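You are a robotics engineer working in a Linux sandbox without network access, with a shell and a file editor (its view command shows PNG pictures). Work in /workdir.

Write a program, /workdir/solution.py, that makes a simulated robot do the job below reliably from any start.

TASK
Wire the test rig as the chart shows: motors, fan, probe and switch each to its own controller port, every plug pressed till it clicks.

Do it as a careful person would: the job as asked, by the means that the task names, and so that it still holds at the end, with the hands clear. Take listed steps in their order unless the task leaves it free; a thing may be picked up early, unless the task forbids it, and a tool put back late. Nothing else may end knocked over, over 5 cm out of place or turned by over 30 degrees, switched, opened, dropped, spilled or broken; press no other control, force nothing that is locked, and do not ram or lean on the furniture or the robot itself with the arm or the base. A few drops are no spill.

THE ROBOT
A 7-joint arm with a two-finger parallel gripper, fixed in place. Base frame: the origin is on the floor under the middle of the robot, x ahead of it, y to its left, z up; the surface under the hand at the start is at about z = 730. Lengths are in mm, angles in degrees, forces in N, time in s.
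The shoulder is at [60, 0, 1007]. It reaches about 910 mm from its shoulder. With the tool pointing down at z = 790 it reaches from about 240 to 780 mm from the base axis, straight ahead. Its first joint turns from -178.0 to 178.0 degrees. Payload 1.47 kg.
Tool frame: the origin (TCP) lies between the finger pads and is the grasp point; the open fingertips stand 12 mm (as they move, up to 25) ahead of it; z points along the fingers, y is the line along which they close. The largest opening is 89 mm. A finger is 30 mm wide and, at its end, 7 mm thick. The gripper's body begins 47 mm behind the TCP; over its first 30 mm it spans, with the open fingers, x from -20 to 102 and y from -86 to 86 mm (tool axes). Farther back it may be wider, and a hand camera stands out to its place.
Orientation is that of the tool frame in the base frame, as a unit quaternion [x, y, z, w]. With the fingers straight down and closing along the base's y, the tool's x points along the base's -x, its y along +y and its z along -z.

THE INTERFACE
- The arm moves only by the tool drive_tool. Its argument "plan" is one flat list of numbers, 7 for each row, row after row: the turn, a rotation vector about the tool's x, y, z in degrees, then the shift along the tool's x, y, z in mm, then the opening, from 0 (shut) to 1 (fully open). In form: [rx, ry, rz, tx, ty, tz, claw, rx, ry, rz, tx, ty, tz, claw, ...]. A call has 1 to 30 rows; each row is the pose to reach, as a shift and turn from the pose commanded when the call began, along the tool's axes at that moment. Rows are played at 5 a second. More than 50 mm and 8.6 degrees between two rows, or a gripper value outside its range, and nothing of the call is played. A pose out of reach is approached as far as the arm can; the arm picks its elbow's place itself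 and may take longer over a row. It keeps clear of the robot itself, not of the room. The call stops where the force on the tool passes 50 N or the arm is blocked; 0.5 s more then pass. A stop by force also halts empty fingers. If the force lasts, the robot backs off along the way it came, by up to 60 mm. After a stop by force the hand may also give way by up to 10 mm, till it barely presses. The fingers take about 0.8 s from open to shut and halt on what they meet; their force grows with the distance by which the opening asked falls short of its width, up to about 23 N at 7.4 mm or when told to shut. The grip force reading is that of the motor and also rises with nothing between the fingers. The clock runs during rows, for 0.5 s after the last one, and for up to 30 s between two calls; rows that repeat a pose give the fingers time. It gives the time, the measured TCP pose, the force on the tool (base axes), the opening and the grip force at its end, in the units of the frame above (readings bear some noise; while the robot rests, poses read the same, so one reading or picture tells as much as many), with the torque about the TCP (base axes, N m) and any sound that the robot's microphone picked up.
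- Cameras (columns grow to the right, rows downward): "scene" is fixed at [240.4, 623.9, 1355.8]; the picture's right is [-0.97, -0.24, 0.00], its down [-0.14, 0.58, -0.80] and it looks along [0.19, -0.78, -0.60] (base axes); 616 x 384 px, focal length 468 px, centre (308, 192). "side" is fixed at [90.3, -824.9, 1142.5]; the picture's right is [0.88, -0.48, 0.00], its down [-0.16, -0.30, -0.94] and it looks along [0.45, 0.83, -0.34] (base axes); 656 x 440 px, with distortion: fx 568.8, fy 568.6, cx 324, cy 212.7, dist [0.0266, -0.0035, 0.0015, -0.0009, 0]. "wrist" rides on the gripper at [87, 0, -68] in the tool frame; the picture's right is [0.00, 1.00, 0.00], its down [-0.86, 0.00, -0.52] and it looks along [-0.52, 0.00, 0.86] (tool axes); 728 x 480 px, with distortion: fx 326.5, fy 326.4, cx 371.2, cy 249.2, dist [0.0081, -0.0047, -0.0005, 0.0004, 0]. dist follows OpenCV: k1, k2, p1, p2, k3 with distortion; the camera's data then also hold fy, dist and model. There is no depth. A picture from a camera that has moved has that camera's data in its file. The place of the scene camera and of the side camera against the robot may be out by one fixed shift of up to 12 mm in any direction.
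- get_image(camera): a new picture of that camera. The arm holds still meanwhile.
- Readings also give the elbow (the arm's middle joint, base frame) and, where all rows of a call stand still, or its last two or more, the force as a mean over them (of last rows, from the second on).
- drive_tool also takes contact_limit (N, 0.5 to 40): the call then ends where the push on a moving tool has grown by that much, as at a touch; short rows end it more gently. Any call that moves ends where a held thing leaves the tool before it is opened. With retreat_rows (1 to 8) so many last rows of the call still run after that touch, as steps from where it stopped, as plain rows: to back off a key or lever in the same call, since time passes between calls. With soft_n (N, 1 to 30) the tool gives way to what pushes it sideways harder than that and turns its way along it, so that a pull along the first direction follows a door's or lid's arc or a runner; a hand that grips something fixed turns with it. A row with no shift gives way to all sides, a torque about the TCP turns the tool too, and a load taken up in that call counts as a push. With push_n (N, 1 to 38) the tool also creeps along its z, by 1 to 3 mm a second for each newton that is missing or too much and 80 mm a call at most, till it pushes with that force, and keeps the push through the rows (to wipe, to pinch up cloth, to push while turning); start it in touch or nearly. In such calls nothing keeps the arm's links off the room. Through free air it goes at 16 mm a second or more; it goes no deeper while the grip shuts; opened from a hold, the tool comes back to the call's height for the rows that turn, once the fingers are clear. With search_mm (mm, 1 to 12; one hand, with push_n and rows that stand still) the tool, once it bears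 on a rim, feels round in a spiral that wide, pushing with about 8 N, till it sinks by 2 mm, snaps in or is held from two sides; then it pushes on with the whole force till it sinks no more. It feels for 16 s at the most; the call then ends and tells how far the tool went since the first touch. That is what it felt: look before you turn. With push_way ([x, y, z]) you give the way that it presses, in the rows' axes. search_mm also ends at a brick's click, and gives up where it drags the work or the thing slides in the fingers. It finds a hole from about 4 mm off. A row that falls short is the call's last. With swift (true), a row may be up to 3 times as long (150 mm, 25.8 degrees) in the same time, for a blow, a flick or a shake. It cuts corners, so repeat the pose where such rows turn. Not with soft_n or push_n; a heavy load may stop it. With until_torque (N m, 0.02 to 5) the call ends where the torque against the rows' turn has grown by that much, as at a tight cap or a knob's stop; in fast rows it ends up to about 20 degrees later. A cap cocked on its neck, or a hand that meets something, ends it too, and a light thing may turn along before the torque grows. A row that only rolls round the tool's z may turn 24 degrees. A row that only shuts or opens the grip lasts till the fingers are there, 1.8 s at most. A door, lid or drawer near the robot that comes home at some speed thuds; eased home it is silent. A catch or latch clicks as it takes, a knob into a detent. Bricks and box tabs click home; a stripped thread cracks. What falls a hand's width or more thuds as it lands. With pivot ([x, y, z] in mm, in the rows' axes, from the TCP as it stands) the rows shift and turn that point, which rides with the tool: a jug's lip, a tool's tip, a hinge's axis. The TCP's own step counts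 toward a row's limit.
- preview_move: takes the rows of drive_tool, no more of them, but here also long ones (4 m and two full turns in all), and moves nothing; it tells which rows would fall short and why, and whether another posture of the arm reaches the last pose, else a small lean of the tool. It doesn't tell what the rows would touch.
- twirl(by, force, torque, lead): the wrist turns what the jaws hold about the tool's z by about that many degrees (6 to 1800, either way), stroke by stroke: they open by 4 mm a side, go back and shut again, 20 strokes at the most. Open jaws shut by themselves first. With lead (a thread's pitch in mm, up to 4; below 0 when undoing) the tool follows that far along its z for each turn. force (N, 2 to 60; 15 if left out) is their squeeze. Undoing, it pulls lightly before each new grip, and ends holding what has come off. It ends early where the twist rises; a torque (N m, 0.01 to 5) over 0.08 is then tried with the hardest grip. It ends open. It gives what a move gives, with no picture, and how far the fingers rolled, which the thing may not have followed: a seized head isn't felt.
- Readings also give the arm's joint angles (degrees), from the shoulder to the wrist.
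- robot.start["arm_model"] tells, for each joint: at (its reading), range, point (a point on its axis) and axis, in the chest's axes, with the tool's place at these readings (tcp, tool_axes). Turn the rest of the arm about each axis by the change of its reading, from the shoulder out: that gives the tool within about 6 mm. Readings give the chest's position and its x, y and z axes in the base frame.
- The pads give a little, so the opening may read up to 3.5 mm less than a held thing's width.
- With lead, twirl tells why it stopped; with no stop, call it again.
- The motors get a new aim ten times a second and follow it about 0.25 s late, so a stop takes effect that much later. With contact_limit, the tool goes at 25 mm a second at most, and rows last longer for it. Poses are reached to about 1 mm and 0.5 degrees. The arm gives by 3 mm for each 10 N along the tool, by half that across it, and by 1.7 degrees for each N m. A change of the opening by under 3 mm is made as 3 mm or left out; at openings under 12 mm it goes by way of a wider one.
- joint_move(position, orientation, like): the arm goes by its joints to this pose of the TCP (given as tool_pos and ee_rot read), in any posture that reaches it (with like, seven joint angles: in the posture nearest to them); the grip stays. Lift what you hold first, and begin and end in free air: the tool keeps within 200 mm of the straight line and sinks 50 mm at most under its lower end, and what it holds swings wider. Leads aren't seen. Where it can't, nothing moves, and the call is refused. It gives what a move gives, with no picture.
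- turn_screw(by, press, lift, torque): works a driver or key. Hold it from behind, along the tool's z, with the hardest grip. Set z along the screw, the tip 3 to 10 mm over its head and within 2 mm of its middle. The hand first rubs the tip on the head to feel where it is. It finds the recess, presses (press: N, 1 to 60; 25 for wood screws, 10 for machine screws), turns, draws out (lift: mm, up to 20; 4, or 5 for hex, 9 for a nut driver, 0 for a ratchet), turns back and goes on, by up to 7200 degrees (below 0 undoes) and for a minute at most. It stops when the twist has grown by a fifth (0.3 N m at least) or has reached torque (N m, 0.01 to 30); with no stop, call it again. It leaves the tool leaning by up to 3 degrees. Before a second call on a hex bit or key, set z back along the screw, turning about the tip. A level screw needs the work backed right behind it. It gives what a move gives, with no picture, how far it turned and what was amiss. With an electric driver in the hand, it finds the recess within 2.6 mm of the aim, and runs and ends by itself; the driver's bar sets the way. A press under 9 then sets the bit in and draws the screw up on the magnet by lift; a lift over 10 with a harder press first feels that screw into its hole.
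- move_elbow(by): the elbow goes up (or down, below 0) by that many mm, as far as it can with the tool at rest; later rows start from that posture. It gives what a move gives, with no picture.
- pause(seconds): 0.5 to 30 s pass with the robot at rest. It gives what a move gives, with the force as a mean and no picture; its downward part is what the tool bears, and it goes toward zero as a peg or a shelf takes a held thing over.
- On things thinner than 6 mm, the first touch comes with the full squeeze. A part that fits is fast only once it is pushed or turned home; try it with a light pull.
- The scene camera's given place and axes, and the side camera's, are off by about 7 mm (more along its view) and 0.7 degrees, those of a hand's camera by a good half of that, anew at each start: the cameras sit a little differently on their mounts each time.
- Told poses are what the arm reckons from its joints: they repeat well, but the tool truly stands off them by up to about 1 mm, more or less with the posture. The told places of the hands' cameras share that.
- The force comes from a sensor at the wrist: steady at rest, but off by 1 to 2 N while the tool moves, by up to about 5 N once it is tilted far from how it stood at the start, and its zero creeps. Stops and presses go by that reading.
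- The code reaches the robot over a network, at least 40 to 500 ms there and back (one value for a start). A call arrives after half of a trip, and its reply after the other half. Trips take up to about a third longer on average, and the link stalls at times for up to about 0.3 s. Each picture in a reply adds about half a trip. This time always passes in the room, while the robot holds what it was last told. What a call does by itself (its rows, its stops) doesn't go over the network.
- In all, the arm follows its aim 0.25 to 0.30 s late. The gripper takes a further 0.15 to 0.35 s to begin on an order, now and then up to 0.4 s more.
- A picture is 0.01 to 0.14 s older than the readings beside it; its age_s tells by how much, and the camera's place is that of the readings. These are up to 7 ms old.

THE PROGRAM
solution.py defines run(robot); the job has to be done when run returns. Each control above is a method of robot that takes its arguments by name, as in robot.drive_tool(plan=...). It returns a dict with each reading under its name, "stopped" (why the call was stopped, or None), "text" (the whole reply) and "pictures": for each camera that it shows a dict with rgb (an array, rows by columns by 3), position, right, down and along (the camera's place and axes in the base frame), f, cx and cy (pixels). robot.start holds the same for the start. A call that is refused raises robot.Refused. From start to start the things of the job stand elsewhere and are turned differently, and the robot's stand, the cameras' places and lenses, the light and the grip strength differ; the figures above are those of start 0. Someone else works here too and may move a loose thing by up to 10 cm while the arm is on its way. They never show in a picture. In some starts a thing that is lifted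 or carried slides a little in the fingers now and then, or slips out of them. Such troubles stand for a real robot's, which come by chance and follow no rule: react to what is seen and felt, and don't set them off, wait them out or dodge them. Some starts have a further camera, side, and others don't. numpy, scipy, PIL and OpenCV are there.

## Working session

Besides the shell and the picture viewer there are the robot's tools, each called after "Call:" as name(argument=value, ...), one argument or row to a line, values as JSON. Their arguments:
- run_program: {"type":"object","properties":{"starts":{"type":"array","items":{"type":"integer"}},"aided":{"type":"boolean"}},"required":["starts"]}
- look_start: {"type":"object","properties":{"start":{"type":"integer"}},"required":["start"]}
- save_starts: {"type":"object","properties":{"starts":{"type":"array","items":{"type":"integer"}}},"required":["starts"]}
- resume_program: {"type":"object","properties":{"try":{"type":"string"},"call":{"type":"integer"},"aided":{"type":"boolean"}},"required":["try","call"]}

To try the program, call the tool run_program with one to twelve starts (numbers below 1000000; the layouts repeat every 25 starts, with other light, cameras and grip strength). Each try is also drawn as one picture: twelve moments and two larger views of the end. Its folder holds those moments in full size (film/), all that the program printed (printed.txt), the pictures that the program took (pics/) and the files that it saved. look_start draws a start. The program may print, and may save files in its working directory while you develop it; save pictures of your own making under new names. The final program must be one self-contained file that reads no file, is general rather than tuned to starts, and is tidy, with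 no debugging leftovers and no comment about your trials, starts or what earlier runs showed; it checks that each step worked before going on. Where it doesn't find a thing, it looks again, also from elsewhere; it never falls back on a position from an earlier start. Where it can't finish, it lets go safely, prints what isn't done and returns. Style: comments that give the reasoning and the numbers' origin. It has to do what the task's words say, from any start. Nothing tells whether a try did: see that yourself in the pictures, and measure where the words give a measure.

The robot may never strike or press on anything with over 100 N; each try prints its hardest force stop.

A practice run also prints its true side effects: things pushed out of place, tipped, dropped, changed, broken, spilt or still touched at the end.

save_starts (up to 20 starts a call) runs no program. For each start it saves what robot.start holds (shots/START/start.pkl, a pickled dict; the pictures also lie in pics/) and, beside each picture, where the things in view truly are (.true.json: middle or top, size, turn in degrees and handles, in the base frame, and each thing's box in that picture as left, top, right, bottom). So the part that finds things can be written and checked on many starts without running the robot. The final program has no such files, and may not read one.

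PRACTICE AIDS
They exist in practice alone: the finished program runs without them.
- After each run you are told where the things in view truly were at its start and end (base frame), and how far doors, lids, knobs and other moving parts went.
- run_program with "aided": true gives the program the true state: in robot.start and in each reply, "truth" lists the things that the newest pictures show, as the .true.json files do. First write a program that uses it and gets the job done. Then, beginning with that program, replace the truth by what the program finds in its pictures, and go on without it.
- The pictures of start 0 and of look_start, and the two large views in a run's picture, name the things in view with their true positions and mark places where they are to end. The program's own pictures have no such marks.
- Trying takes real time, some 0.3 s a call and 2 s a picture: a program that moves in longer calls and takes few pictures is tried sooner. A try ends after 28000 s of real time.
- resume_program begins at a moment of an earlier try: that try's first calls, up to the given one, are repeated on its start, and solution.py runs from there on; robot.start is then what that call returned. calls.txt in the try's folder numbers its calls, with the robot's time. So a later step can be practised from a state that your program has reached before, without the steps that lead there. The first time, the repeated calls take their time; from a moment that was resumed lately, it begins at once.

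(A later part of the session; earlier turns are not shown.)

```bash
cd /workdir; ls; wc -l src/*; cp -r src src_v5; cat src/p7*
```

```text
build.py
ctx.sh
e1.py
e10.py
e11.py
e2.py
e3.py
e4.py
e5.py
e6.py
e7.py
e8.py
e9.py
ed.py
ev.py
kin.py
lg.sh
lib0.py
pics
pr.py
raw.py
res.py
runs
shots
solution.py
src
src_v1
src_v2
src_v3
src_v4
start0
tmp
x.py
    12 src/dev.py
    84 src/p1_base.py
   182 src/p2_arm.py
   261 src/p3_rig.py
   375 src/p4_plug.py
   188 src/p5_room.py
    93 src/p6_insert.py
   717 src/p7_job.py
  1912 total


# ---------------------------------------------------------------- the job

NEUTRAL = vec(0, -20, 0, 125, 0, 55, 0)     # hand high over the bench's front, every joint free

# Rig-frame target, distance, yaw and lean of the views that calibrate the camera:
# two far apart for its turn, three from around for its shift.
CALIBRATION = [((60, 190, 5), 340, 0, 28), ((60, -190, 5), 340, 0, 28), ((40, 0, 25), 270, -80, 5),
               ((40, 0, 25), 270, 80, 5), ((40, 0, 25), 270, 160, -10)]

# Rig-frame target, distance and lean of the views that cover the leads' reach.
OVERVIEW = [((-20, -20, 5), 400, 19), ((100, -230, 5), 390, 32), ((100, 200, 5), 390, 32),
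            ((-135, 140, 5), 320, 12), ((-135, -180, 5), 320, 12)]

# For a plug that those do not show: nearer views, row by row.
SEARCH = [((x, y, 5), 330 if x > -100 and abs(y) < 250 else 270, 19)
          for x, way in ((-190, 1), (-60, -1), (90, 1)) for y in (-300, -130, 40, 210)[::way]]


# Along the row of ports, so that one side of each port is still free. The probe and
# the fan come before the ports in front of them, over which the camera has to hang.
ORDER = ["height probe", "end switch", "cooling fan", "extruder motor", "gantry motor", "bed motor"]
ATTEMPTS = 12       # steps and tries for one plug
PATIENCE = 2900.0   # s; the whole job takes about 2000
FRONT = -240.0      # in the rig's frame, 30 mm short of the bench's edge
NEAR = 60.0         # a move this short leaves the curl in a cable as it is
TAUT = 393.0        # from a socket to the middle of the lead's other plug; 400 pulls with 1 N


def holding(arm):
    """Whether the shut fingers have something between them; a cable reads 2 to 3 mm."""
    return arm.claw == 0 and arm.opening > 1


class Job:
    def __init__(self, robot):
        self.arm = Arm(robot)
        self.kinematics = self.arm.kinematics
        self.rig, self.mount, self.gain = None, np.zeros(6), np.ones(3)
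        self.filled = []        # sockets whose plug has clicked
        self.views, self.plugs, self.cables, self.room = [], [], None, None
        self.stale = True       # whether those need a new look
        self.rest = []          # black plugs that are not of the lead in hand
        self.spots = []         # where the plug in hand has been laid so far
        self.lifted = []        # plugs that have been lifted out of a weave, as they lay
        self.pops = 0           # pulled-out plugs that have been looked for

    # ------------------------------------------------------------ moving and looking

    def sweep_gap(self, a, b):
        """Least margin of the hand, the elbow and the robot's own foot on the way
        between two postures, unless that at an end is as small."""
        gaps = []
        for t in np.linspace(0, 1, 12):
            p, R, points, _ = self.kinematics.forward(a + (b - a) * t)
            over = headroom(self.rig, p, R) if self.rig else p[2] - BENCH_Z - 180
            gaps.append(min(over, points[3, 2] - BENCH_Z - 200, np.hypot(*p[:2]) - 200))
        return min(gaps) - min(gaps[0], gaps[-1], 0)

    def routes(self, goal):
        """Ways to a posture, the simplest first."""
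        def raised(q, by):
            p, R = self.kinematics.forward(q)[:2]
            return (self.kinematics.follow([(p + by * UP, R)], q) or [q])[0]

        yield [goal]
        for by in (120, 220):
            a, b = raised(self.arm.q, by), raised(goal, by)
            # With the upper arm upright, the elbow changes sides without the hand dipping.
            upright = (a + b) / 2 * vec(1, 0, 1, 0, 1, 0, 1) + vec(0, -10, 0, 120, 0, 60, 0)
            for vias in ([b], [a], [upright], [NEUTRAL], [a, b], [NEUTRAL, b], [a, NEUTRAL], [a, upright, b], [a, NEUTRAL, b]):
                yield vias + [goal]

    def travel(self, goal):
        """The empty hand to a posture, high enough over everything."""
        best = (-np.inf, None)
        for route in self.routes(goal):
            gap = min(self.sweep_gap(a, b) for a, b in zip([self.arm.q] + route, route))
            if gap > best[0]:
                best = (gap, route)
            if gap > -8:
                break
        log("travel", len(best[1]), round(best[0]))  #dev
        for q in best[1]:
            self.arm.swing(q)

    def view(self):
        return View(self.arm.picture(), self.mount, self.gain)

    def look(self, target, distance, yaw=0, lean=19):
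        """A view of the target, with another lean if need be; None if out of reach."""
        for change in (0, -12, 12, -24):
            chain = self.kinematics.postures([view_pose(target, distance, yaw, lean + change)], self.arm.q)[0]
            if chain:
                self.travel(chain[0])
                return self.view()
        return None

    def survey(self):
        """Find the rig, and calibrate the hand camera on it."""
        self.arm.grip(0)
        for x, y, distance in ((560, 0, 400), (480, 120, 430), (480, -120, 430), (660, 0, 400)):
            view = self.look(vec(x, y, BENCH_Z), distance)
            rig = view and find_rig(view)
            if rig is None:
                continue
            rig, _, error = calibrate([view], rig)
            if error < 0.7:
                views = [self.look(rig.world(target), distance, rig.yaw + yaw, lean)
                         for target, distance, yaw, lean in CALIBRATION]
                rig, mount, error = calibrate([view] + [v for v in views if v], rig)
                log("rig", rig.origin, rig.yaw, mount, error)  #dev
                if error < 0.5:
                    self.rig, self.mount, self.gain = rig, mount, white_balance(view, rig)
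                    return
        raise Trouble("the rig was not found")

    def overview(self, misses=0):
        """Find the loose plugs. Each time that one was missed, look harder and from other places."""
        rig = self.rig
        self.arm.grip(0)
        aside = 45 * heading(137 * misses) * (misses > 1)
        views = [self.look(rig.world(target) + aside, distance, rig.yaw, lean)
                 for target, distance, lean in (SEARCH if misses else OVERVIEW)]
        self.views = views = [view for view in views if view]
        if self.arm.sounds.count("pop") > self.pops:
            # A black cable can pass for a mouth in one view, but not in two.
            self.filled = [socket for socket in self.filled if sum(mouth_shows(view, rig, socket) for view in views) < 2]
        self.pops = self.arm.sounds.count("pop")
        xs, ys = rig.plan_axes()
        level = BENCH_Z + BODY_HEIGHT + 30 * (misses % 3 == 2)
        self.plugs = find_plugs(views, rig, self.filled, xs[:-110], ys, level, everywhere=misses > 0)
        self.cables, self.room = bench_maps(views, rig)
        self.stale = False
        log("SEEN", misses, "".join(sorted(plug.colour[2] for plug in self.plugs)), len(self.filled))  #dev
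        for plug in self.plugs: log("  plug", plug, self.rig.local(plug.middle), plug.views)  #dev

    def inspect(self, plug):
        """The plug as three near views show it; the hand keeps above the cables."""
        self.arm.grip(0)
        yaw, distance = bearing(plug.p) / 2, 250 if self.rig.support(plug.middle) == BENCH_Z else 320
        views = [self.look(plug.middle + plug_axes(yaw) @ aside, distance, yaw) for aside in ((-45, 55, 0), (-45, -55, 0), (35, 0, 0))]
        xs, ys = (c + np.arange(-130, 130.0) for c in plug.p[:2])
        near = find_plugs([view for view in views if view], self.rig, self.filled, xs, ys, plug.p[2] + BODY_HEIGHT / 2)
        near = [found for found in near if not is_among(found, self.others(plug))]
        self.plugs = self.others(plug) + near
        found = min((found for found in near if found.colour == plug.colour),
                    key=lambda found: np.linalg.norm(found.middle - plug.middle), default=None)
        if found is None:
            raise Trouble(f"the {plug.colour} plug does not show from near")
        log("  INSPECT", found, self.rig.local(found.middle), found.views, "moved", found.middle - plug.middle)  #dev
        return found

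    def approach(self, plug, posture, pose, height):
        """Come down to so high over the plug's grasp pose, and return how it lies now:
        someone may have moved it, and the hand may push its cable on the way."""
        arm = self.arm
        arm.grip(GRASP_OPENING)
        self.travel(posture)
        found = refind_plug(self.view(), plug)
        if found is None:
            raise Trouble(f"the {plug.colour} plug is no longer where it was")
        p, R = pose(found)
        if not arm.move(p + 60 * UP, R, step=20, contact_limit=8) or not arm.move(p + height * UP, R, step=5, contact_limit=8):
            raise Awkward(f"something is in the hand's way over the {plug.colour} plug")
        return refind_plug(self.view(), found) or found

    def others(self, plug):
        return [other for other in self.plugs if not is_among(other, [plug])]

    def boxes(self, plug):
        return obstacles(self.rig, self.filled, self.others(plug))

    # ------------------------------------------------------------ planning

    def carries(self, pick, grip, socket):
        """For each way in which the gripped plug can enter the socket: the camera's
        side, and the poses from over the pick to the seat."""
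        for facing in grip.facings():
            seat = grip.seat_pose(self.rig, socket, facing)
            if clearance(self.rig, *seat, obstacles(self.rig, self.filled), grip.width) > -1:
                # To a port the way is free; to a device it leads over the arched leads.
                top = seat[0][2] + 75 if is_port(socket) else BENCH_Z + 240
                yield facing, [*carry_poses(pick, seat, top), seat]

    def route(self, plug, socket):
        """The posture over the plug from which it can be picked as it lies and brought
        to the socket, or None."""
        grip = Grip(heel_range(socket)[1], plug.on_side)
        pick = pick_pose(self.rig, plug, grip.behind)
        # A plug that rests on its nose has its back 0.25 mm higher for each degree.
        low = lift_of(self.rig, plug) < 5.5 + 0.25 * max(plug.dip, 0) and self.rig.support(plug.middle) <= BENCH_Z + PLATE_TOP
        if not low or abs(plug.dip) > 36 or clearance(self.rig, *pick, self.boxes(plug)) < 0:
            return None
        options = [self.kinematics.postures([(pick[0] + 110 * UP, pick[1]), pick, *poses], self.arm.q, key=1)
                   for _, poses in self.carries(pick, grip, socket)]
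        chain = min(options, key=lambda option: option[1], default=[None])[0]
        return chain and chain[0]

    def free_spots(self, plug, socket, anchor):
        """Places on bare bench from which the plug can be picked, with its cable trailing
        back: to the anchor, if its other end is plugged in."""
        rig, options = self.rig, []
        behind = rig.world(anchor) if anchor else plug.point(-200, 0, 0)
        empty = [port[1] for _, port, _ in WIRING.values() if port not in self.filled]
        for x, y in np.mgrid[-230:-69:20, -350:276:25].reshape(2, -1).T:
            p = rig.world((x, y, BODY_HEIGHT / 2))
            reach, way, line = np.hypot(*(p - behind)[:2]), np.linalg.norm(p - plug.p), bearing(p - behind)
            # A place that has been tried is not tried again soon.
            cost = sum(max(0, 3 - np.linalg.norm(p - tried) / 30) for tried in self.spots)
            if way < NEAR and self.spots:
                # Laid out once and still askew, it has a curled cable; it is turned where it lies.
                cost, line = 0.3 * len(self.spots) + way / 60, line + wrap(plug.yaw - bearing(plug.p - behind))
                bends = [(bend, abs(bend) / 60) for bend in range(-80, 81, 20) if bend or way > 30]
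            elif way > 30 and ((250 < reach < 345) if anchor else (200 < reach < 450)):
                # The cable keeps the bend that it gets at the port, so it should not lean over empty ones.
                cost += way / 150 if anchor is None else (
                    abs(reach - 315) / 40 + way / 500 + any((port - anchor[1]) * (y - anchor[1]) > 0 for port in empty))
                bends = [(bend, abs(bend) / 25) for bend in range(-45, 46, 15)]
            else:
                continue
            for bend, effort in bends:
                spot = Plug(plug.colour, p, plug_axes(line + bend))
                # The wrist bends most for a plug that heads toward the robot.
                strain = 1.5 * np.cos(np.radians(spot.yaw - bearing(p))) ** 2
                options.append((cost + effort + self.crowding(spot) + strain, bend, spot))
        options.sort(key=lambda option: option[0])
        # Let go, a plug turns by some 15 degrees, and its cable takes back up to 0.6 of a
        # bend. One on its side may stay so or fall flat.
        rolls = (0, 90) if plug.on_side else (0,)
        for play in (15, 0):
            for _, bend, spot in options[:100]:
                turns = (min(0, -0.6 * bend) - play, max(0, -0.6 * bend) + play) if play else (0,)
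                if all(self.route(Plug(None, spot.p, plug_axes(spot.yaw + by, 0, roll)), socket) is not None
                       for roll in rolls[:1 + bool(play)] for by in turns):
                    yield spot

    def crowding(self, spot):
        """0 if there is bare bench for the fingers around a plug that lies so."""
        return max(0, 28 - on_plan(self.room, self.rig, np.array([spot.point(-5, 0, 0), spot.point(-22, 0, 0)])).min()) / 4

    def is_folded(self, plug):
        return self.rig.local(plug.p)[0] > -100 and twin_of(plug, self.others(plug)) is not None

    def spots_across(self, plug):
        """For a lead that lies folded beside the rig. Plugged in from there, it would swing
        its other end against the rig; drawn across the front, it opens out on free bench."""
        y, side = (-170, -1) if self.rig.local(plug.p)[1] > 0 else (110, 1)
        for yaw in (100, 130, 160):     # the wrist may not turn all the way
            yield from sorted((Plug(plug.colour, self.rig.world((x, y + aside, BODY_HEIGHT / 2)), plug_axes(self.rig.yaw + side * yaw))
                               for x in (-130, -110, -150) for aside in (0, 35, -35)), key=self.crowding)[:4]

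    def pinches(self, plug, scatter):
        """The best pinch that leaves the hand room, for the camera at the nose and at the cable."""
        boxes = self.boxes(plug)
        options = pinches(self.rig, plug, boxes, scatter)[:150]
        ways = (options, map(Pinch.flipped, options))
        return [pinch for way in ways for pinch in islice(
< truncated lines 304-470 >
...(rolls) > 1:
                rolls.pop(0)
            else:
                raise Awkward(f"the fingers did not shut on the {plug.colour} plug's sides")
            arm.grip(NARROW_OPENING)
        raise Awkward(f"got no good grip on the {plug.colour} plug")

    def insert(self, grip, socket, facing):
        """Hover over the socket and take the seat's place from one picture of it and
        the plug, so that the arm's and the camera's errors cancel. True if the plug clicked."""
        arm = self.arm
        p, R = grip.seat_pose(self.rig, socket, facing)
        arm.move(p + 45 * UP, R, step=12, contact_limit=8)
        arm.move(p + (NOSE_LENGTH + 7) * UP, R, step=5, contact_limit=8)
        arm.shift(np.zeros(3), hold=1)      # the pose that goes with the picture is read at rest
        view = self.view()
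        grip = grip.measured(view, 6) or grip
        if arm.p[2] > p[2] + NOSE_LENGTH + 15 or grip.behind < heel_range(socket)[0] - 1.5:
            return False        # the way is blocked, or the plug has slid back between the fingers
        p, R = grip.seat_pose(self.rig, socket, facing)
        return Insertion(arm, p + rig_offset(view, self.rig), R).run()

    def plug_in(self, plug, socket, posture):
        arm = self.arm
        grip = self.pick(plug, socket, posture)
        pick, ways = (arm.p, arm.R), []
        for facing, poses in self.carries(pick, grip, socket):
            chain = self.kinematics.follow(poses, arm.q)
            if chain:
                ways.append((self.kinematics.strain(np.array(chain)).max() + abs(chain[-1] - arm.q).max() / 200, facing, poses))
        if not ways:
            raise Awkward(f"the {plug.colour} plug cannot reach its socket in this grip")
        _, facing, poses = min(ways)
        # A raised nose cannot be pressed down. Swung nose down and put back, the plug
        # has its cable bent the other way.
        raised = plug.dip < -11
        poses = poses[:5] if raised else poses
        arm.shift(45 * UP, step=12)
        arm.pass_through(poses)
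        if arm.opening < 8:
            raise Trouble(f"the {plug.colour} plug slipped from the fingers")
        if raised or not self.insert(grip, socket, facing):
            self.rise(poses[-2][0][2])
            if arm.opening > 8:
                arm.pass_through([*poses[-2::-1], pick])
                arm.move(pick[0] + UP, pick[1], step=5, contact_limit=4)
            raise Awkward(f"the {plug.colour} plug did not go in")
        log("SEATED", socket, facing)  #dev
        self.filled.append(socket)
        self.stale = True
        arm.grip(grip.width + 10)
        self.rise(BENCH_Z + 250)

    def rise(self, height):
        """Up out of the cables, gently: a plug pulls out at 10 N. Where the hand has
        hooked one, it slips out from under it, first away from the camera's side."""
        arm = self.arm
        away = bearing(-arm.R[:, 0])
        for k in range(8):
            if arm.p[2] > height - 5 or arm.move(vec(*arm.p[:2], height), step=10, contact_limit=5):
                return
            log("HOOKED", arm.p, arm.force)  #dev
            arm.shift(-5 * UP)
            arm.shift(30 * heading(away + (0, 90, -90, -90, 90, 180, 180, 0)[k]), step=10, contact_limit=5)

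    def let_go(self):
        """Set down whatever the fingers hold, and get clear."""
        arm = self.arm
        if holding(arm):
            gap = clearance(self.rig, arm.p, arm.R, obstacles(self.rig, self.filled), arm.opening)
            if gap > 8:
                arm.shift((4 - gap) * UP, step=10, contact_limit=3)
        if arm.claw == 0:
            arm.grip(arm.opening + 9)
        self.rise(BENCH_Z + (250 if self.rig.local(arm.p)[0] > -60 else 130))

    # ------------------------------------------------------------ lead by lead

    def drawback(self, plug, partners, socket):
        """For the choice of the end that goes first. The other end keeps its bearing from the
        port and comes to rest up to 310 mm away, which may be past the bench's edge. From
        nearer than 270 it is pushed about, and may roll or climb the rig."""
        if self.is_folded(plug):
            return abs(self.rig.local(plug.p)[1]) / 30      # the inner plug draws the lead open
        cost = float(self.route(plug, socket) is None)
        for x, y, _ in (self.rig.local(other.p) - socket for other in partners if other is not plug):
            reach = np.hypot(x, y)
            cost += max((270 - reach) / 50, (reach - 330) / 150, 0) + 3 * (310 * x / reach < FRONT)
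        return cost

    def advance(self, plug, socket, anchor, failures):
        """Plug it in if it lies well, else move it. Returns about how it lies then, if that is known."""
        if anchor is None and self.is_folded(plug):
            self.lay_out(plug, self.spots_across(plug), None, failures)
            self.stale, self.spots = True, []
            return None
        posture = None if failures else self.route(plug, socket)
        if posture is None:
            return self.lay_out(plug, self.free_spots(plug, socket, anchor), anchor, failures)
        log("PICK", plug, self.rig.local(plug.middle), socket)  #dev
        self.plug_in(plug, socket, posture)
        return None

    def connect(self, socket, choose, anchor):
        """Put one of the plugs that choose offers into the socket. anchor is the socket
        that holds the lead's other end, or None."""
        plug, tried, misses, self.spots = None, [], 0, []

        def failures(plug):
            """How often it has been handled and still lies as it did."""
            return sum(np.linalg.norm(plug.p - was.p) < 15 and abs(wrap(plug.yaw - was.yaw)) < 20
                       and abs(plug.dip - was.dip) < 12 for was in tried)

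        for _ in range(ATTEMPTS):
            if socket in self.filled or misses > 4 or self.arm.time > PATIENCE:
                break
            try:
                if plug is None:
                    if self.stale:
                        self.overview(misses)
                    plugs = choose(misses)
                    if not plugs:
                        raise Trouble("a plug was not seen")
                    plug = min(plugs, key=lambda plug: 2 * failures(plug) + (
                        len(plugs) > 1 and self.drawback(plug, [] if anchor else plugs, socket)))
                plug = self.inspect(plug)
                moved = self.advance(plug, socket, anchor, failures(plug))
                tried.append(plug)
                plug = moved
            except Trouble as trouble:
                log("TROUBLE", trouble)  #dev
                tried += [plug] if plug else []
                # An awkward plug is still about where it was; after anything else, look afresh.
                if not isinstance(trouble, Awkward) or failures(plug) > 3:
                    misses += plug is None or failures(plug) > 1
                    plug, self.stale = None, True
                self.let_go()
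            except Exception:  #dev
                import traceback; log("BUG", traceback.format_exc()); print(traceback.format_exc()[-400:])  #dev
                plug, self.stale = None, True; self.let_go()  #dev
        if socket not in self.filled:
            raise Trouble("a plug could not be brought home")

    def loose(self, colour):
        return [plug for plug in self.plugs if plug.colour == colour]

    def ends_in(self, name):
        return sum(socket in self.filled for socket in WIRING[name][1:])

    def black_leads(self):
        """The pairs of loose black plugs that share a cable, and the plugs left over."""
        pairs, odd = [], self.loose("black")
        for partner in (lambda plug: trace(plug, odd, self.cables, self.rig)[0], lambda plug: twin_of(plug, odd)):
            for plug in list(odd):
                other = plug in odd and partner(plug)
                if other:
                    pairs.append([plug, other])
                    odd = [left for left in odd if left not in (plug, other)]
        return pairs, odd

    def on_rig(self, plugs):
        return any(self.rig.support(plug.middle) > BENCH_Z for plug in plugs)

    def stretched_leads(self):
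        """The loose leads in front of the rig, one of each colour."""
        leads = {}
        for plug in self.plugs:
            if plug.colour not in leads and not self.is_folded(plug):
                end, track = trace(plug, self.loose(plug.colour), self.cables, self.rig)
                if end:
                    leads[plug.colour] = Lead((plug, end), track)
        return list(leads.values())

    def ways_apart(self, lead, end, leads, crossed):
        """Spots to which this end of a lead can be lifted so that the weave gets less, each with its
        cost. It swings about a point between the last lead that it lies on and the first over it."""
        plug, line = lead.plugs[end], lead.line[::1 - 2 * end]
        over, under = ([abs(end * len(line) - step) for colour, step in side if colour == lead.colour] for side in zip(*crossed))
        passed = [step for step in over if step < min(under, default=0)]
        if not passed:
            return
        free = (max(passed) + min(under)) // 2
        pairs = [(upper, lower, abs(end * len(line) - step)) for (upper, step), (lower, _) in crossed]
        kept = [(upper, lower) for upper, lower, step in pairs if upper != lead.colour or step > free]
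        yaws = bearing(plug.p[:2] - line[free]) + np.arange(-80, 81, 4)
        left = [weave(kept + [(lead.colour, other.colour) for other in leads
                              if other is not lead and other.is_crossed_by(line[free], yaw, free + 20)]) for yaw in yaws]
        # The cable is stiff and will not lie quite straight, so neighbouring directions count too.
        gains = weave([pair[:2] for pair in pairs]) - gaussian_filter(vec(*left), 2)
        for yaw, gain in zip(yaws, gains):
            spot = Plug(plug.colour, vec(*line[free], BENCH_Z + BODY_HEIGHT / 2) + (free + 8) * heading(yaw), plug_axes(yaw))
            x, y, _ = self.rig.local(spot.p)
            if gain > 0.4 and FRONT < x < -70 and -350 < y < 280:
                tried = sum(is_among(plug, [was]) for was in self.lifted)
                yield 8 * tried - 10 * gain + abs(yaw - yaws.mean()) / 40 + self.crowding(spot) / 2, spot

    def unweave(self, leads, crossed):
        """Where leads lie over one another in a ring, lift one end out of it. False if none will do."""
        ways = [(sorted(self.ways_apart(lead, end, leads, crossed), key=lambda way: way[0]), lead.plugs[end])
                for lead in leads for end in (0, 1)]
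        spots, plug = min(ways, key=lambda way: way[0][0][0] if way[0] else np.inf)
        if not spots or len(self.lifted) > 5:
            return False
        log("UNWEAVE", plug.colour, [round(cost, 1) for cost, _ in spots[:3]])  #dev
        self.lifted.append(plug)
        self.stale = True
        try:
            self.lay_out(self.inspect(plug), (spot for _, spot in spots), None, 0)
        except Trouble as trouble:
            log("TROUBLE", trouble)  #dev
            self.let_go()
        return True

    def topmost(self, name, due):
        """The lead that lies over this one, or over that in turn; None if leads had to be moved
        first. Lifted from under another, a lead would carry it onto the rig."""
        leads = self.stretched_leads()
        crossed, passed = crossings(self.views, leads), []
        while True:
            passed.append(WIRING[name][0])
            over = [upper for (upper, _), (lower, _) in crossed if lower == passed[-1]]
            higher = [other for other in due if WIRING[other][0] in over and WIRING[other][0] not in passed]
            if not higher:
                return None if over and self.unweave(leads, crossed) else name
            name = higher[0]

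    def wire(self, name):
        colour, port, socket = WIRING[name]
        # Leads of this colour, besides this one, that lie loose.
        alike = sum(WIRING[other][0] == colour and not self.ends_in(other) for other in WIRING if other != name)

        def first_end(misses):
            plugs = self.loose(colour)
            if alike:
                pairs, odd = self.black_leads()
                pairs += [odd] if odd and len(pairs) == alike else []
                # The leads in front go before the coiled ones beside the rig, which need the room.
                plugs = min(pairs, default=[], key=lambda pair: (
                    not self.on_rig(pair), self.rig.local(pair[0].p)[0] > -80, self.rig.local(pair[0].p)[1]))
            self.rest = [plug for plug in self.loose(colour) if plug not in plugs]
            return plugs

        def second_end(misses):
            """The plugs of the other black leads are those that have not moved, or that pair up."""
            plugs = [plug for plug in self.loose(colour) if not (alike and is_among(plug, self.rest))]
            if len(self.loose(colour)) - len(plugs) < 2 * alike:
                pairs, odd = self.black_leads()
                plugs = [plug for plug in plugs if plug in odd and (len(pairs) == alike or misses)]
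            return plugs

        if not self.ends_in(name):
            self.connect(port, first_end, None)
        anchor, free = (port, socket) if port in self.filled else (socket, port)
        self.connect(free, second_end, anchor)

    def work(self):
        """Wire lead after lead, and give each that fails a second turn."""
        turns = dict.fromkeys(ORDER, 0)
        while True:
            if self.stale:
                self.overview(misses=int(self.arm.sounds.count("pop") > self.pops))
            # With two black leads half wired, their loose ends could not be told apart.
            begun = [WIRING[name][0] for name in ORDER if self.ends_in(name) == 1]
            due = [name for name in ORDER if turns[name] < 2 and self.ends_in(name) == (WIRING[name][0] in begun)]
            if not due or self.arm.time > PATIENCE:
                return
            # A lead that has been dragged onto the rig is in the others' way.
            name = min(due, key=lambda name: (turns[name], -self.ends_in(name), not self.on_rig(self.loose(WIRING[name][0]))))
            if not self.ends_in(name):
                name = self.topmost(name, due)
                if name is None:
                    continue
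            turns[name] += 1
            log("WIRE", name, round(self.arm.time))  #dev
            try:
                self.wire(name)
            except Trouble as trouble:
                print(f"{name}: {trouble}.")


def run(robot):
    job = Job(robot)
    try:
        job.survey()
        job.work()
        job.travel(NEUTRAL)
    except Trouble as trouble:
        print(f"Stopped: {trouble}.")
    for name in ORDER:
        if job.ends_in(name) < 2:
            print(f"Not wired: {name}.")
    print(len(job.filled), "".join(s[0] for s in job.arm.sounds), "loose", len(job.plugs))  #dev
```

```bash
cd /workdir; sed -n 240,412p src/p7*
```

```text
        """0 if there is bare bench for the fingers around a plug that lies so."""
        return max(0, 28 - on_plan(self.room, self.rig, np.array([spot.point(-5, 0, 0), spot.point(-22, 0, 0)])).min()) / 4

    def is_folded(self, plug):
        return self.rig.local(plug.p)[0] > -100 and twin_of(plug, self.others(plug)) is not None

    def spots_across(self, plug):
        """For a lead that lies folded beside the rig. Plugged in from there, it would swing
        its other end against the rig; drawn across the front, it opens out on free bench."""
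        y, side = (-170, -1) if self.rig.local(plug.p)[1] > 0 else (110, 1)
        for yaw in (100, 130, 160):     # the wrist may not turn all the way
            yield from sorted((Plug(plug.colour, self.rig.world((x, y + aside, BODY_HEIGHT / 2)), plug_axes(self.rig.yaw + side * yaw))
                               for x in (-130, -110, -150) for aside in (0, 35, -35)), key=self.crowding)[:4]

    def pinches(self, plug, scatter):
        """The best pinch that leaves the hand room, for the camera at the nose and at the cable."""
        boxes = self.boxes(plug)
        options = pinches(self.rig, plug, boxes, scatter)[:150]
        ways = (options, map(Pinch.flipped, options))
        return [pinch for way in ways for pinch in islice(
            (pinch for pinch in way if clearance(self.rig, pinch.p, pinch.R, boxes, pinch.opening, 1) > -0.5), 1)]

    def lay_poses(self, plug, pinch, spot, anchor):
        """From over the pinch out to the front of the rig, on to over the spot, as far
        out as the lead reaches, and down."""
        x, y, _ = self.rig.local(pinch.p)
        high = max(pinch.p[2] + 25, BENCH_Z + (120 if x > -70 else 80))
        out, end = self.rig.world((-160 if x > -70 else x, y, 0)), spot.middle + pinch.along * spot.axes[:, 0]
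        yaw = bearing(pinch.R[:, 0])
        about = wrap(spot.yaw + 180 * (abs(wrap(yaw - plug.yaw)) > 90) - yaw)
        far = end
        if anchor and not (self.spots and np.linalg.norm(spot.p - plug.p) < NEAR):
            behind = self.rig.world(anchor)
            far = behind + (TAUT + pinch.along) * heading(bearing(end - behind))
        stations = [((pinch.p + out) / 2, high - TIPS, 0)] if x > -70 else []
        stations += [(out + (end - out) * k / 3, high - TIPS, (k + 1) / 4) for k in range(4)]
        stations += [(far, BENCH_Z + 55, 1), (end, BENCH_Z, 1)]
        return ([(vec(*pinch.p[:2], z), pinch.R) for z in (pinch.p[2] + 110, pinch.p[2], high)]
                + [from_above(vec(*p[:2], z), yaw + about * turned) for p, z, turned in stations])

    # ------------------------------------------------------------ laying a plug out

    def lay_plan(self, plug, options, spots, anchor):
        """The first spot that one of these pinches can bring the plug to: the spot, the
        pinch and its postures."""
        for spot in islice(spots, 15):
            ways = [(self.lay_poses(plug, pinch, spot, anchor), pinch) for pinch in options]
            plans = [(*self.kinematics.postures(poses, self.arm.q, key=1), pinch) for poses, pinch in ways
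                     if all(np.hypot(*p[:2]) > 215 for p, _ in poses)]      # clear of the robot's foot
            chain, _, pinch = min(plans, key=lambda plan: plan[1], default=(None, None, None))
            if chain:
                return spot, pinch, chain
        raise Awkward(f"found no way to lay the {plug.colour} plug out")

    def lead(self, pose, posture):
        """Straight on with a lead in the fingers, feeling for a snag."""
        arm = self.arm
        arm.move(*pose, step=15, contact_limit=5)
        if arm.touched:
            raise Trouble("a lead has snagged")
        if abs(arm.q - posture).max() > 40 or np.linalg.norm(arm.p - pose[0]) > 10:
            arm.swing(posture)

    def lay_out(self, plug, spots, anchor, failures):
        """Take the plug from above, lay it on one of the spots, and return about how it lies."""
        arm, scatter = self.arm, max(0, 0.7 * failures - 0.4)
        options = self.pinches(plug, scatter)
        # A pinch on the cable may catch another one with it, so it is not the first choice.
        if not options or (max(pinch.along for pinch in options) < -15 and (failures + (abs(plug.dip) > 10)) % 2 == 0):
            drawn = self.draw_off(plug)
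            if drawn:
                return drawn
        if not options:
            raise Trouble(f"the fingers cannot get at the {plug.colour} plug")
        spot, planned, chain = self.lay_plan(plug, options, spots, anchor)
        log("LAY", plug, self.rig.local(plug.middle), "along", planned.along, "op", planned.opening, "->", round(spot.yaw), self.rig.local(spot.middle))  #dev

        def pinch_at(found):
            if np.linalg.norm(found.p - plug.p) < 1.5:
                return planned
            for pinch in self.pinches(found, scatter):
                if pinch.R[:, 0] @ planned.R[:, 0] > 0:
                    return pinch
            raise Awkward(f"the {plug.colour} plug has moved out of the fingers' way")

        self.plugs = self.others(plug)
        found = self.approach(plug, chain[0], lambda found: (pinch_at(found).p, pinch_at(found).R), 35)
        pinch = pinch_at(found)
        arm.grip(pinch.opening)
        arm.move(pinch.p + 18 * UP, pinch.R, step=6, contact_limit=6, hold=1)
        arm.move(pinch.p - UP, pinch.R, step=2, contact_limit=3)
        arm.grip(0)
        log("  pinched along", pinch.along, "op", pinch.opening, "high %.1f" % (arm.p - pinch.p)[2], "width", arm.opening)  #dev
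        if not holding(arm) or arm.opening > 19:
            raise Awkward(f"the fingers missed the {plug.colour} plug")
        *way, far, place = self.lay_poses(plug, pinch, spot, anchor)[2:]
        self.spots.append(spot.p)
        for pose, posture in zip(way, chain[2:]):
            self.lead(pose, posture)
        if anchor:
            # The leads keep their bends and spring back into them, unless pulled straight.
            arm.move(*far, step=3, contact_limit=2.5)
            log("  pulled", round(np.hypot(*(arm.p - self.rig.world(anchor))[:2]) - pinch.along), arm.force)  #dev
        if not holding(arm):
            raise Trouble(f"the {plug.colour} plug slipped from the fingers")
        arm.move(place[0] + 25 * UP, place[1], step=12, contact_limit=6)
        arm.move(place[0] + UP, place[1], step=3, contact_limit=3)
        arm.grip(GRASP_OPENING)
        arm.shift(110 * UP, step=20)
        return spot

    def draw_off(self, plug):
        """No finger fits between the plug and a wall: the shut fingers press on it and draw
        it away. Returns about how it lies then, or None if they cannot get at it."""
        arm, boxes = self.arm, self.boxes(plug)
        top = plug.middle + (BODY_WIDTH if plug.on_side else BODY_HEIGHT) / 2 * UP
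        for length, offset, side, flip in product((70, 30), (11, 15), (90, -90), (0, 180)):
            away = heading(plug.yaw + side)
            p, R = from_above(top + offset * away, plug.yaw + side + flip)
            if all(clearance(self.rig, p + way * away, R, boxes, 0, 1.5) > 0 for way in np.linspace(0, length, 6)):
                chain = self.kinematics.postures([(p + 110 * UP, R), (p, R), (p + length * away, R)], arm.q)[0]
                if chain:
                    log("DRAW", plug, self.rig.local(plug.middle), side, offset, length)  #dev
                    arm.grip(0)
                    self.travel(chain[0])
                    if arm.move(p + 12 * UP, R, step=15, contact_limit=6):
                        arm.move(p - 4 * UP, R, step=2, contact_limit=3)
                        arm.shift(length * away, step=3, push_n=4)
                    self.rise(p[2] + 110)
                    self.plugs = self.others(plug)
                    return plug.moved(length / 2 * away)
        return None

    # ------------------------------------------------------------ plugging in

    def bed(self, p, R, ground):
        """Press the gripped plug on the ground till the heels are down too. It turns onto
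        its face in the fingers at about 12 N, and then slides in them at about 22."""
        arm = self.arm
        arm.move(vec(*p[:2], arm.p[2] + 1), R, step=2, hold=1)
        free, shut = arm.force[2], arm.opening
        for _ in range(14):
            if arm.p[2] < ground + HEEL_GAP + 0.3 or arm.force[2] - free > 32:
                break
            arm.move(vec(*p[:2], arm.p[2] - 1.8), R, hold=1)
        gap = max(HEEL_GAP, arm.p[2] - ground)
        log("  BED gap %.1f force %.0f open %.1f -> %.1f" % (arm.p[2] - ground, arm.force[2] - free, shut, arm.opening))  #dev
        arm.shift((0.2 * (arm.force[2] - free) + 1) * UP, hold=1)      # the arm gives 0.2 mm per N
        return gap

    def close_on(self, plug, behind, roll):
        """Shut the fingers on the plug, rolled by so much, and leave it flat between level fingers."""
        arm = self.arm
        (p, R), (low, rolled) = (pick_pose(self.rig, plug, behind, by) for by in (0, roll))
        if roll:
            arm.grip(NARROW_OPENING)
        arm.move(low + 6 * UP, rolled, step=5, contact_limit=6)
        arm.move(low - 4 * UP, rolled, step=1.5, contact_limit=3)
        early = arm.p[2] - low[2]
        if early > 1.5:
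            raise Awkward(f"something lies under the fingers beside the {plug.colour} plug")
        # A plug that its cable holds askew is gripped higher, which leaves a way to press it flat.
        askew = roll or abs(plug.dip) > 6 or lift_of(self.rig, plug) > 2
        high = max(lift_of(self.rig, plug), 2.5) if askew else 0
        arm.shift((HEEL_GAP + max(0, high - (low - p)[2])) * UP)
        arm.grip(0)
        log("  grip early %.1f high %.1f roll %.0f open %.1f" % (early, high, roll, arm.opening))  #dev
        gap = self.bed(p, R, p[2] + (-HEEL_GAP if roll else early)) if askew and 8 < arm.opening < 18.5 else HEEL_GAP
        return Grip(behind, arm.opening < (BODY_WIDTH + BODY_HEIGHT) / 2, gap)

    def pick(self, plug, socket, posture):
        """Grip the plug so that it can go into the socket."""
        arm, (least, best, most) = self.arm, heel_range(socket)
```

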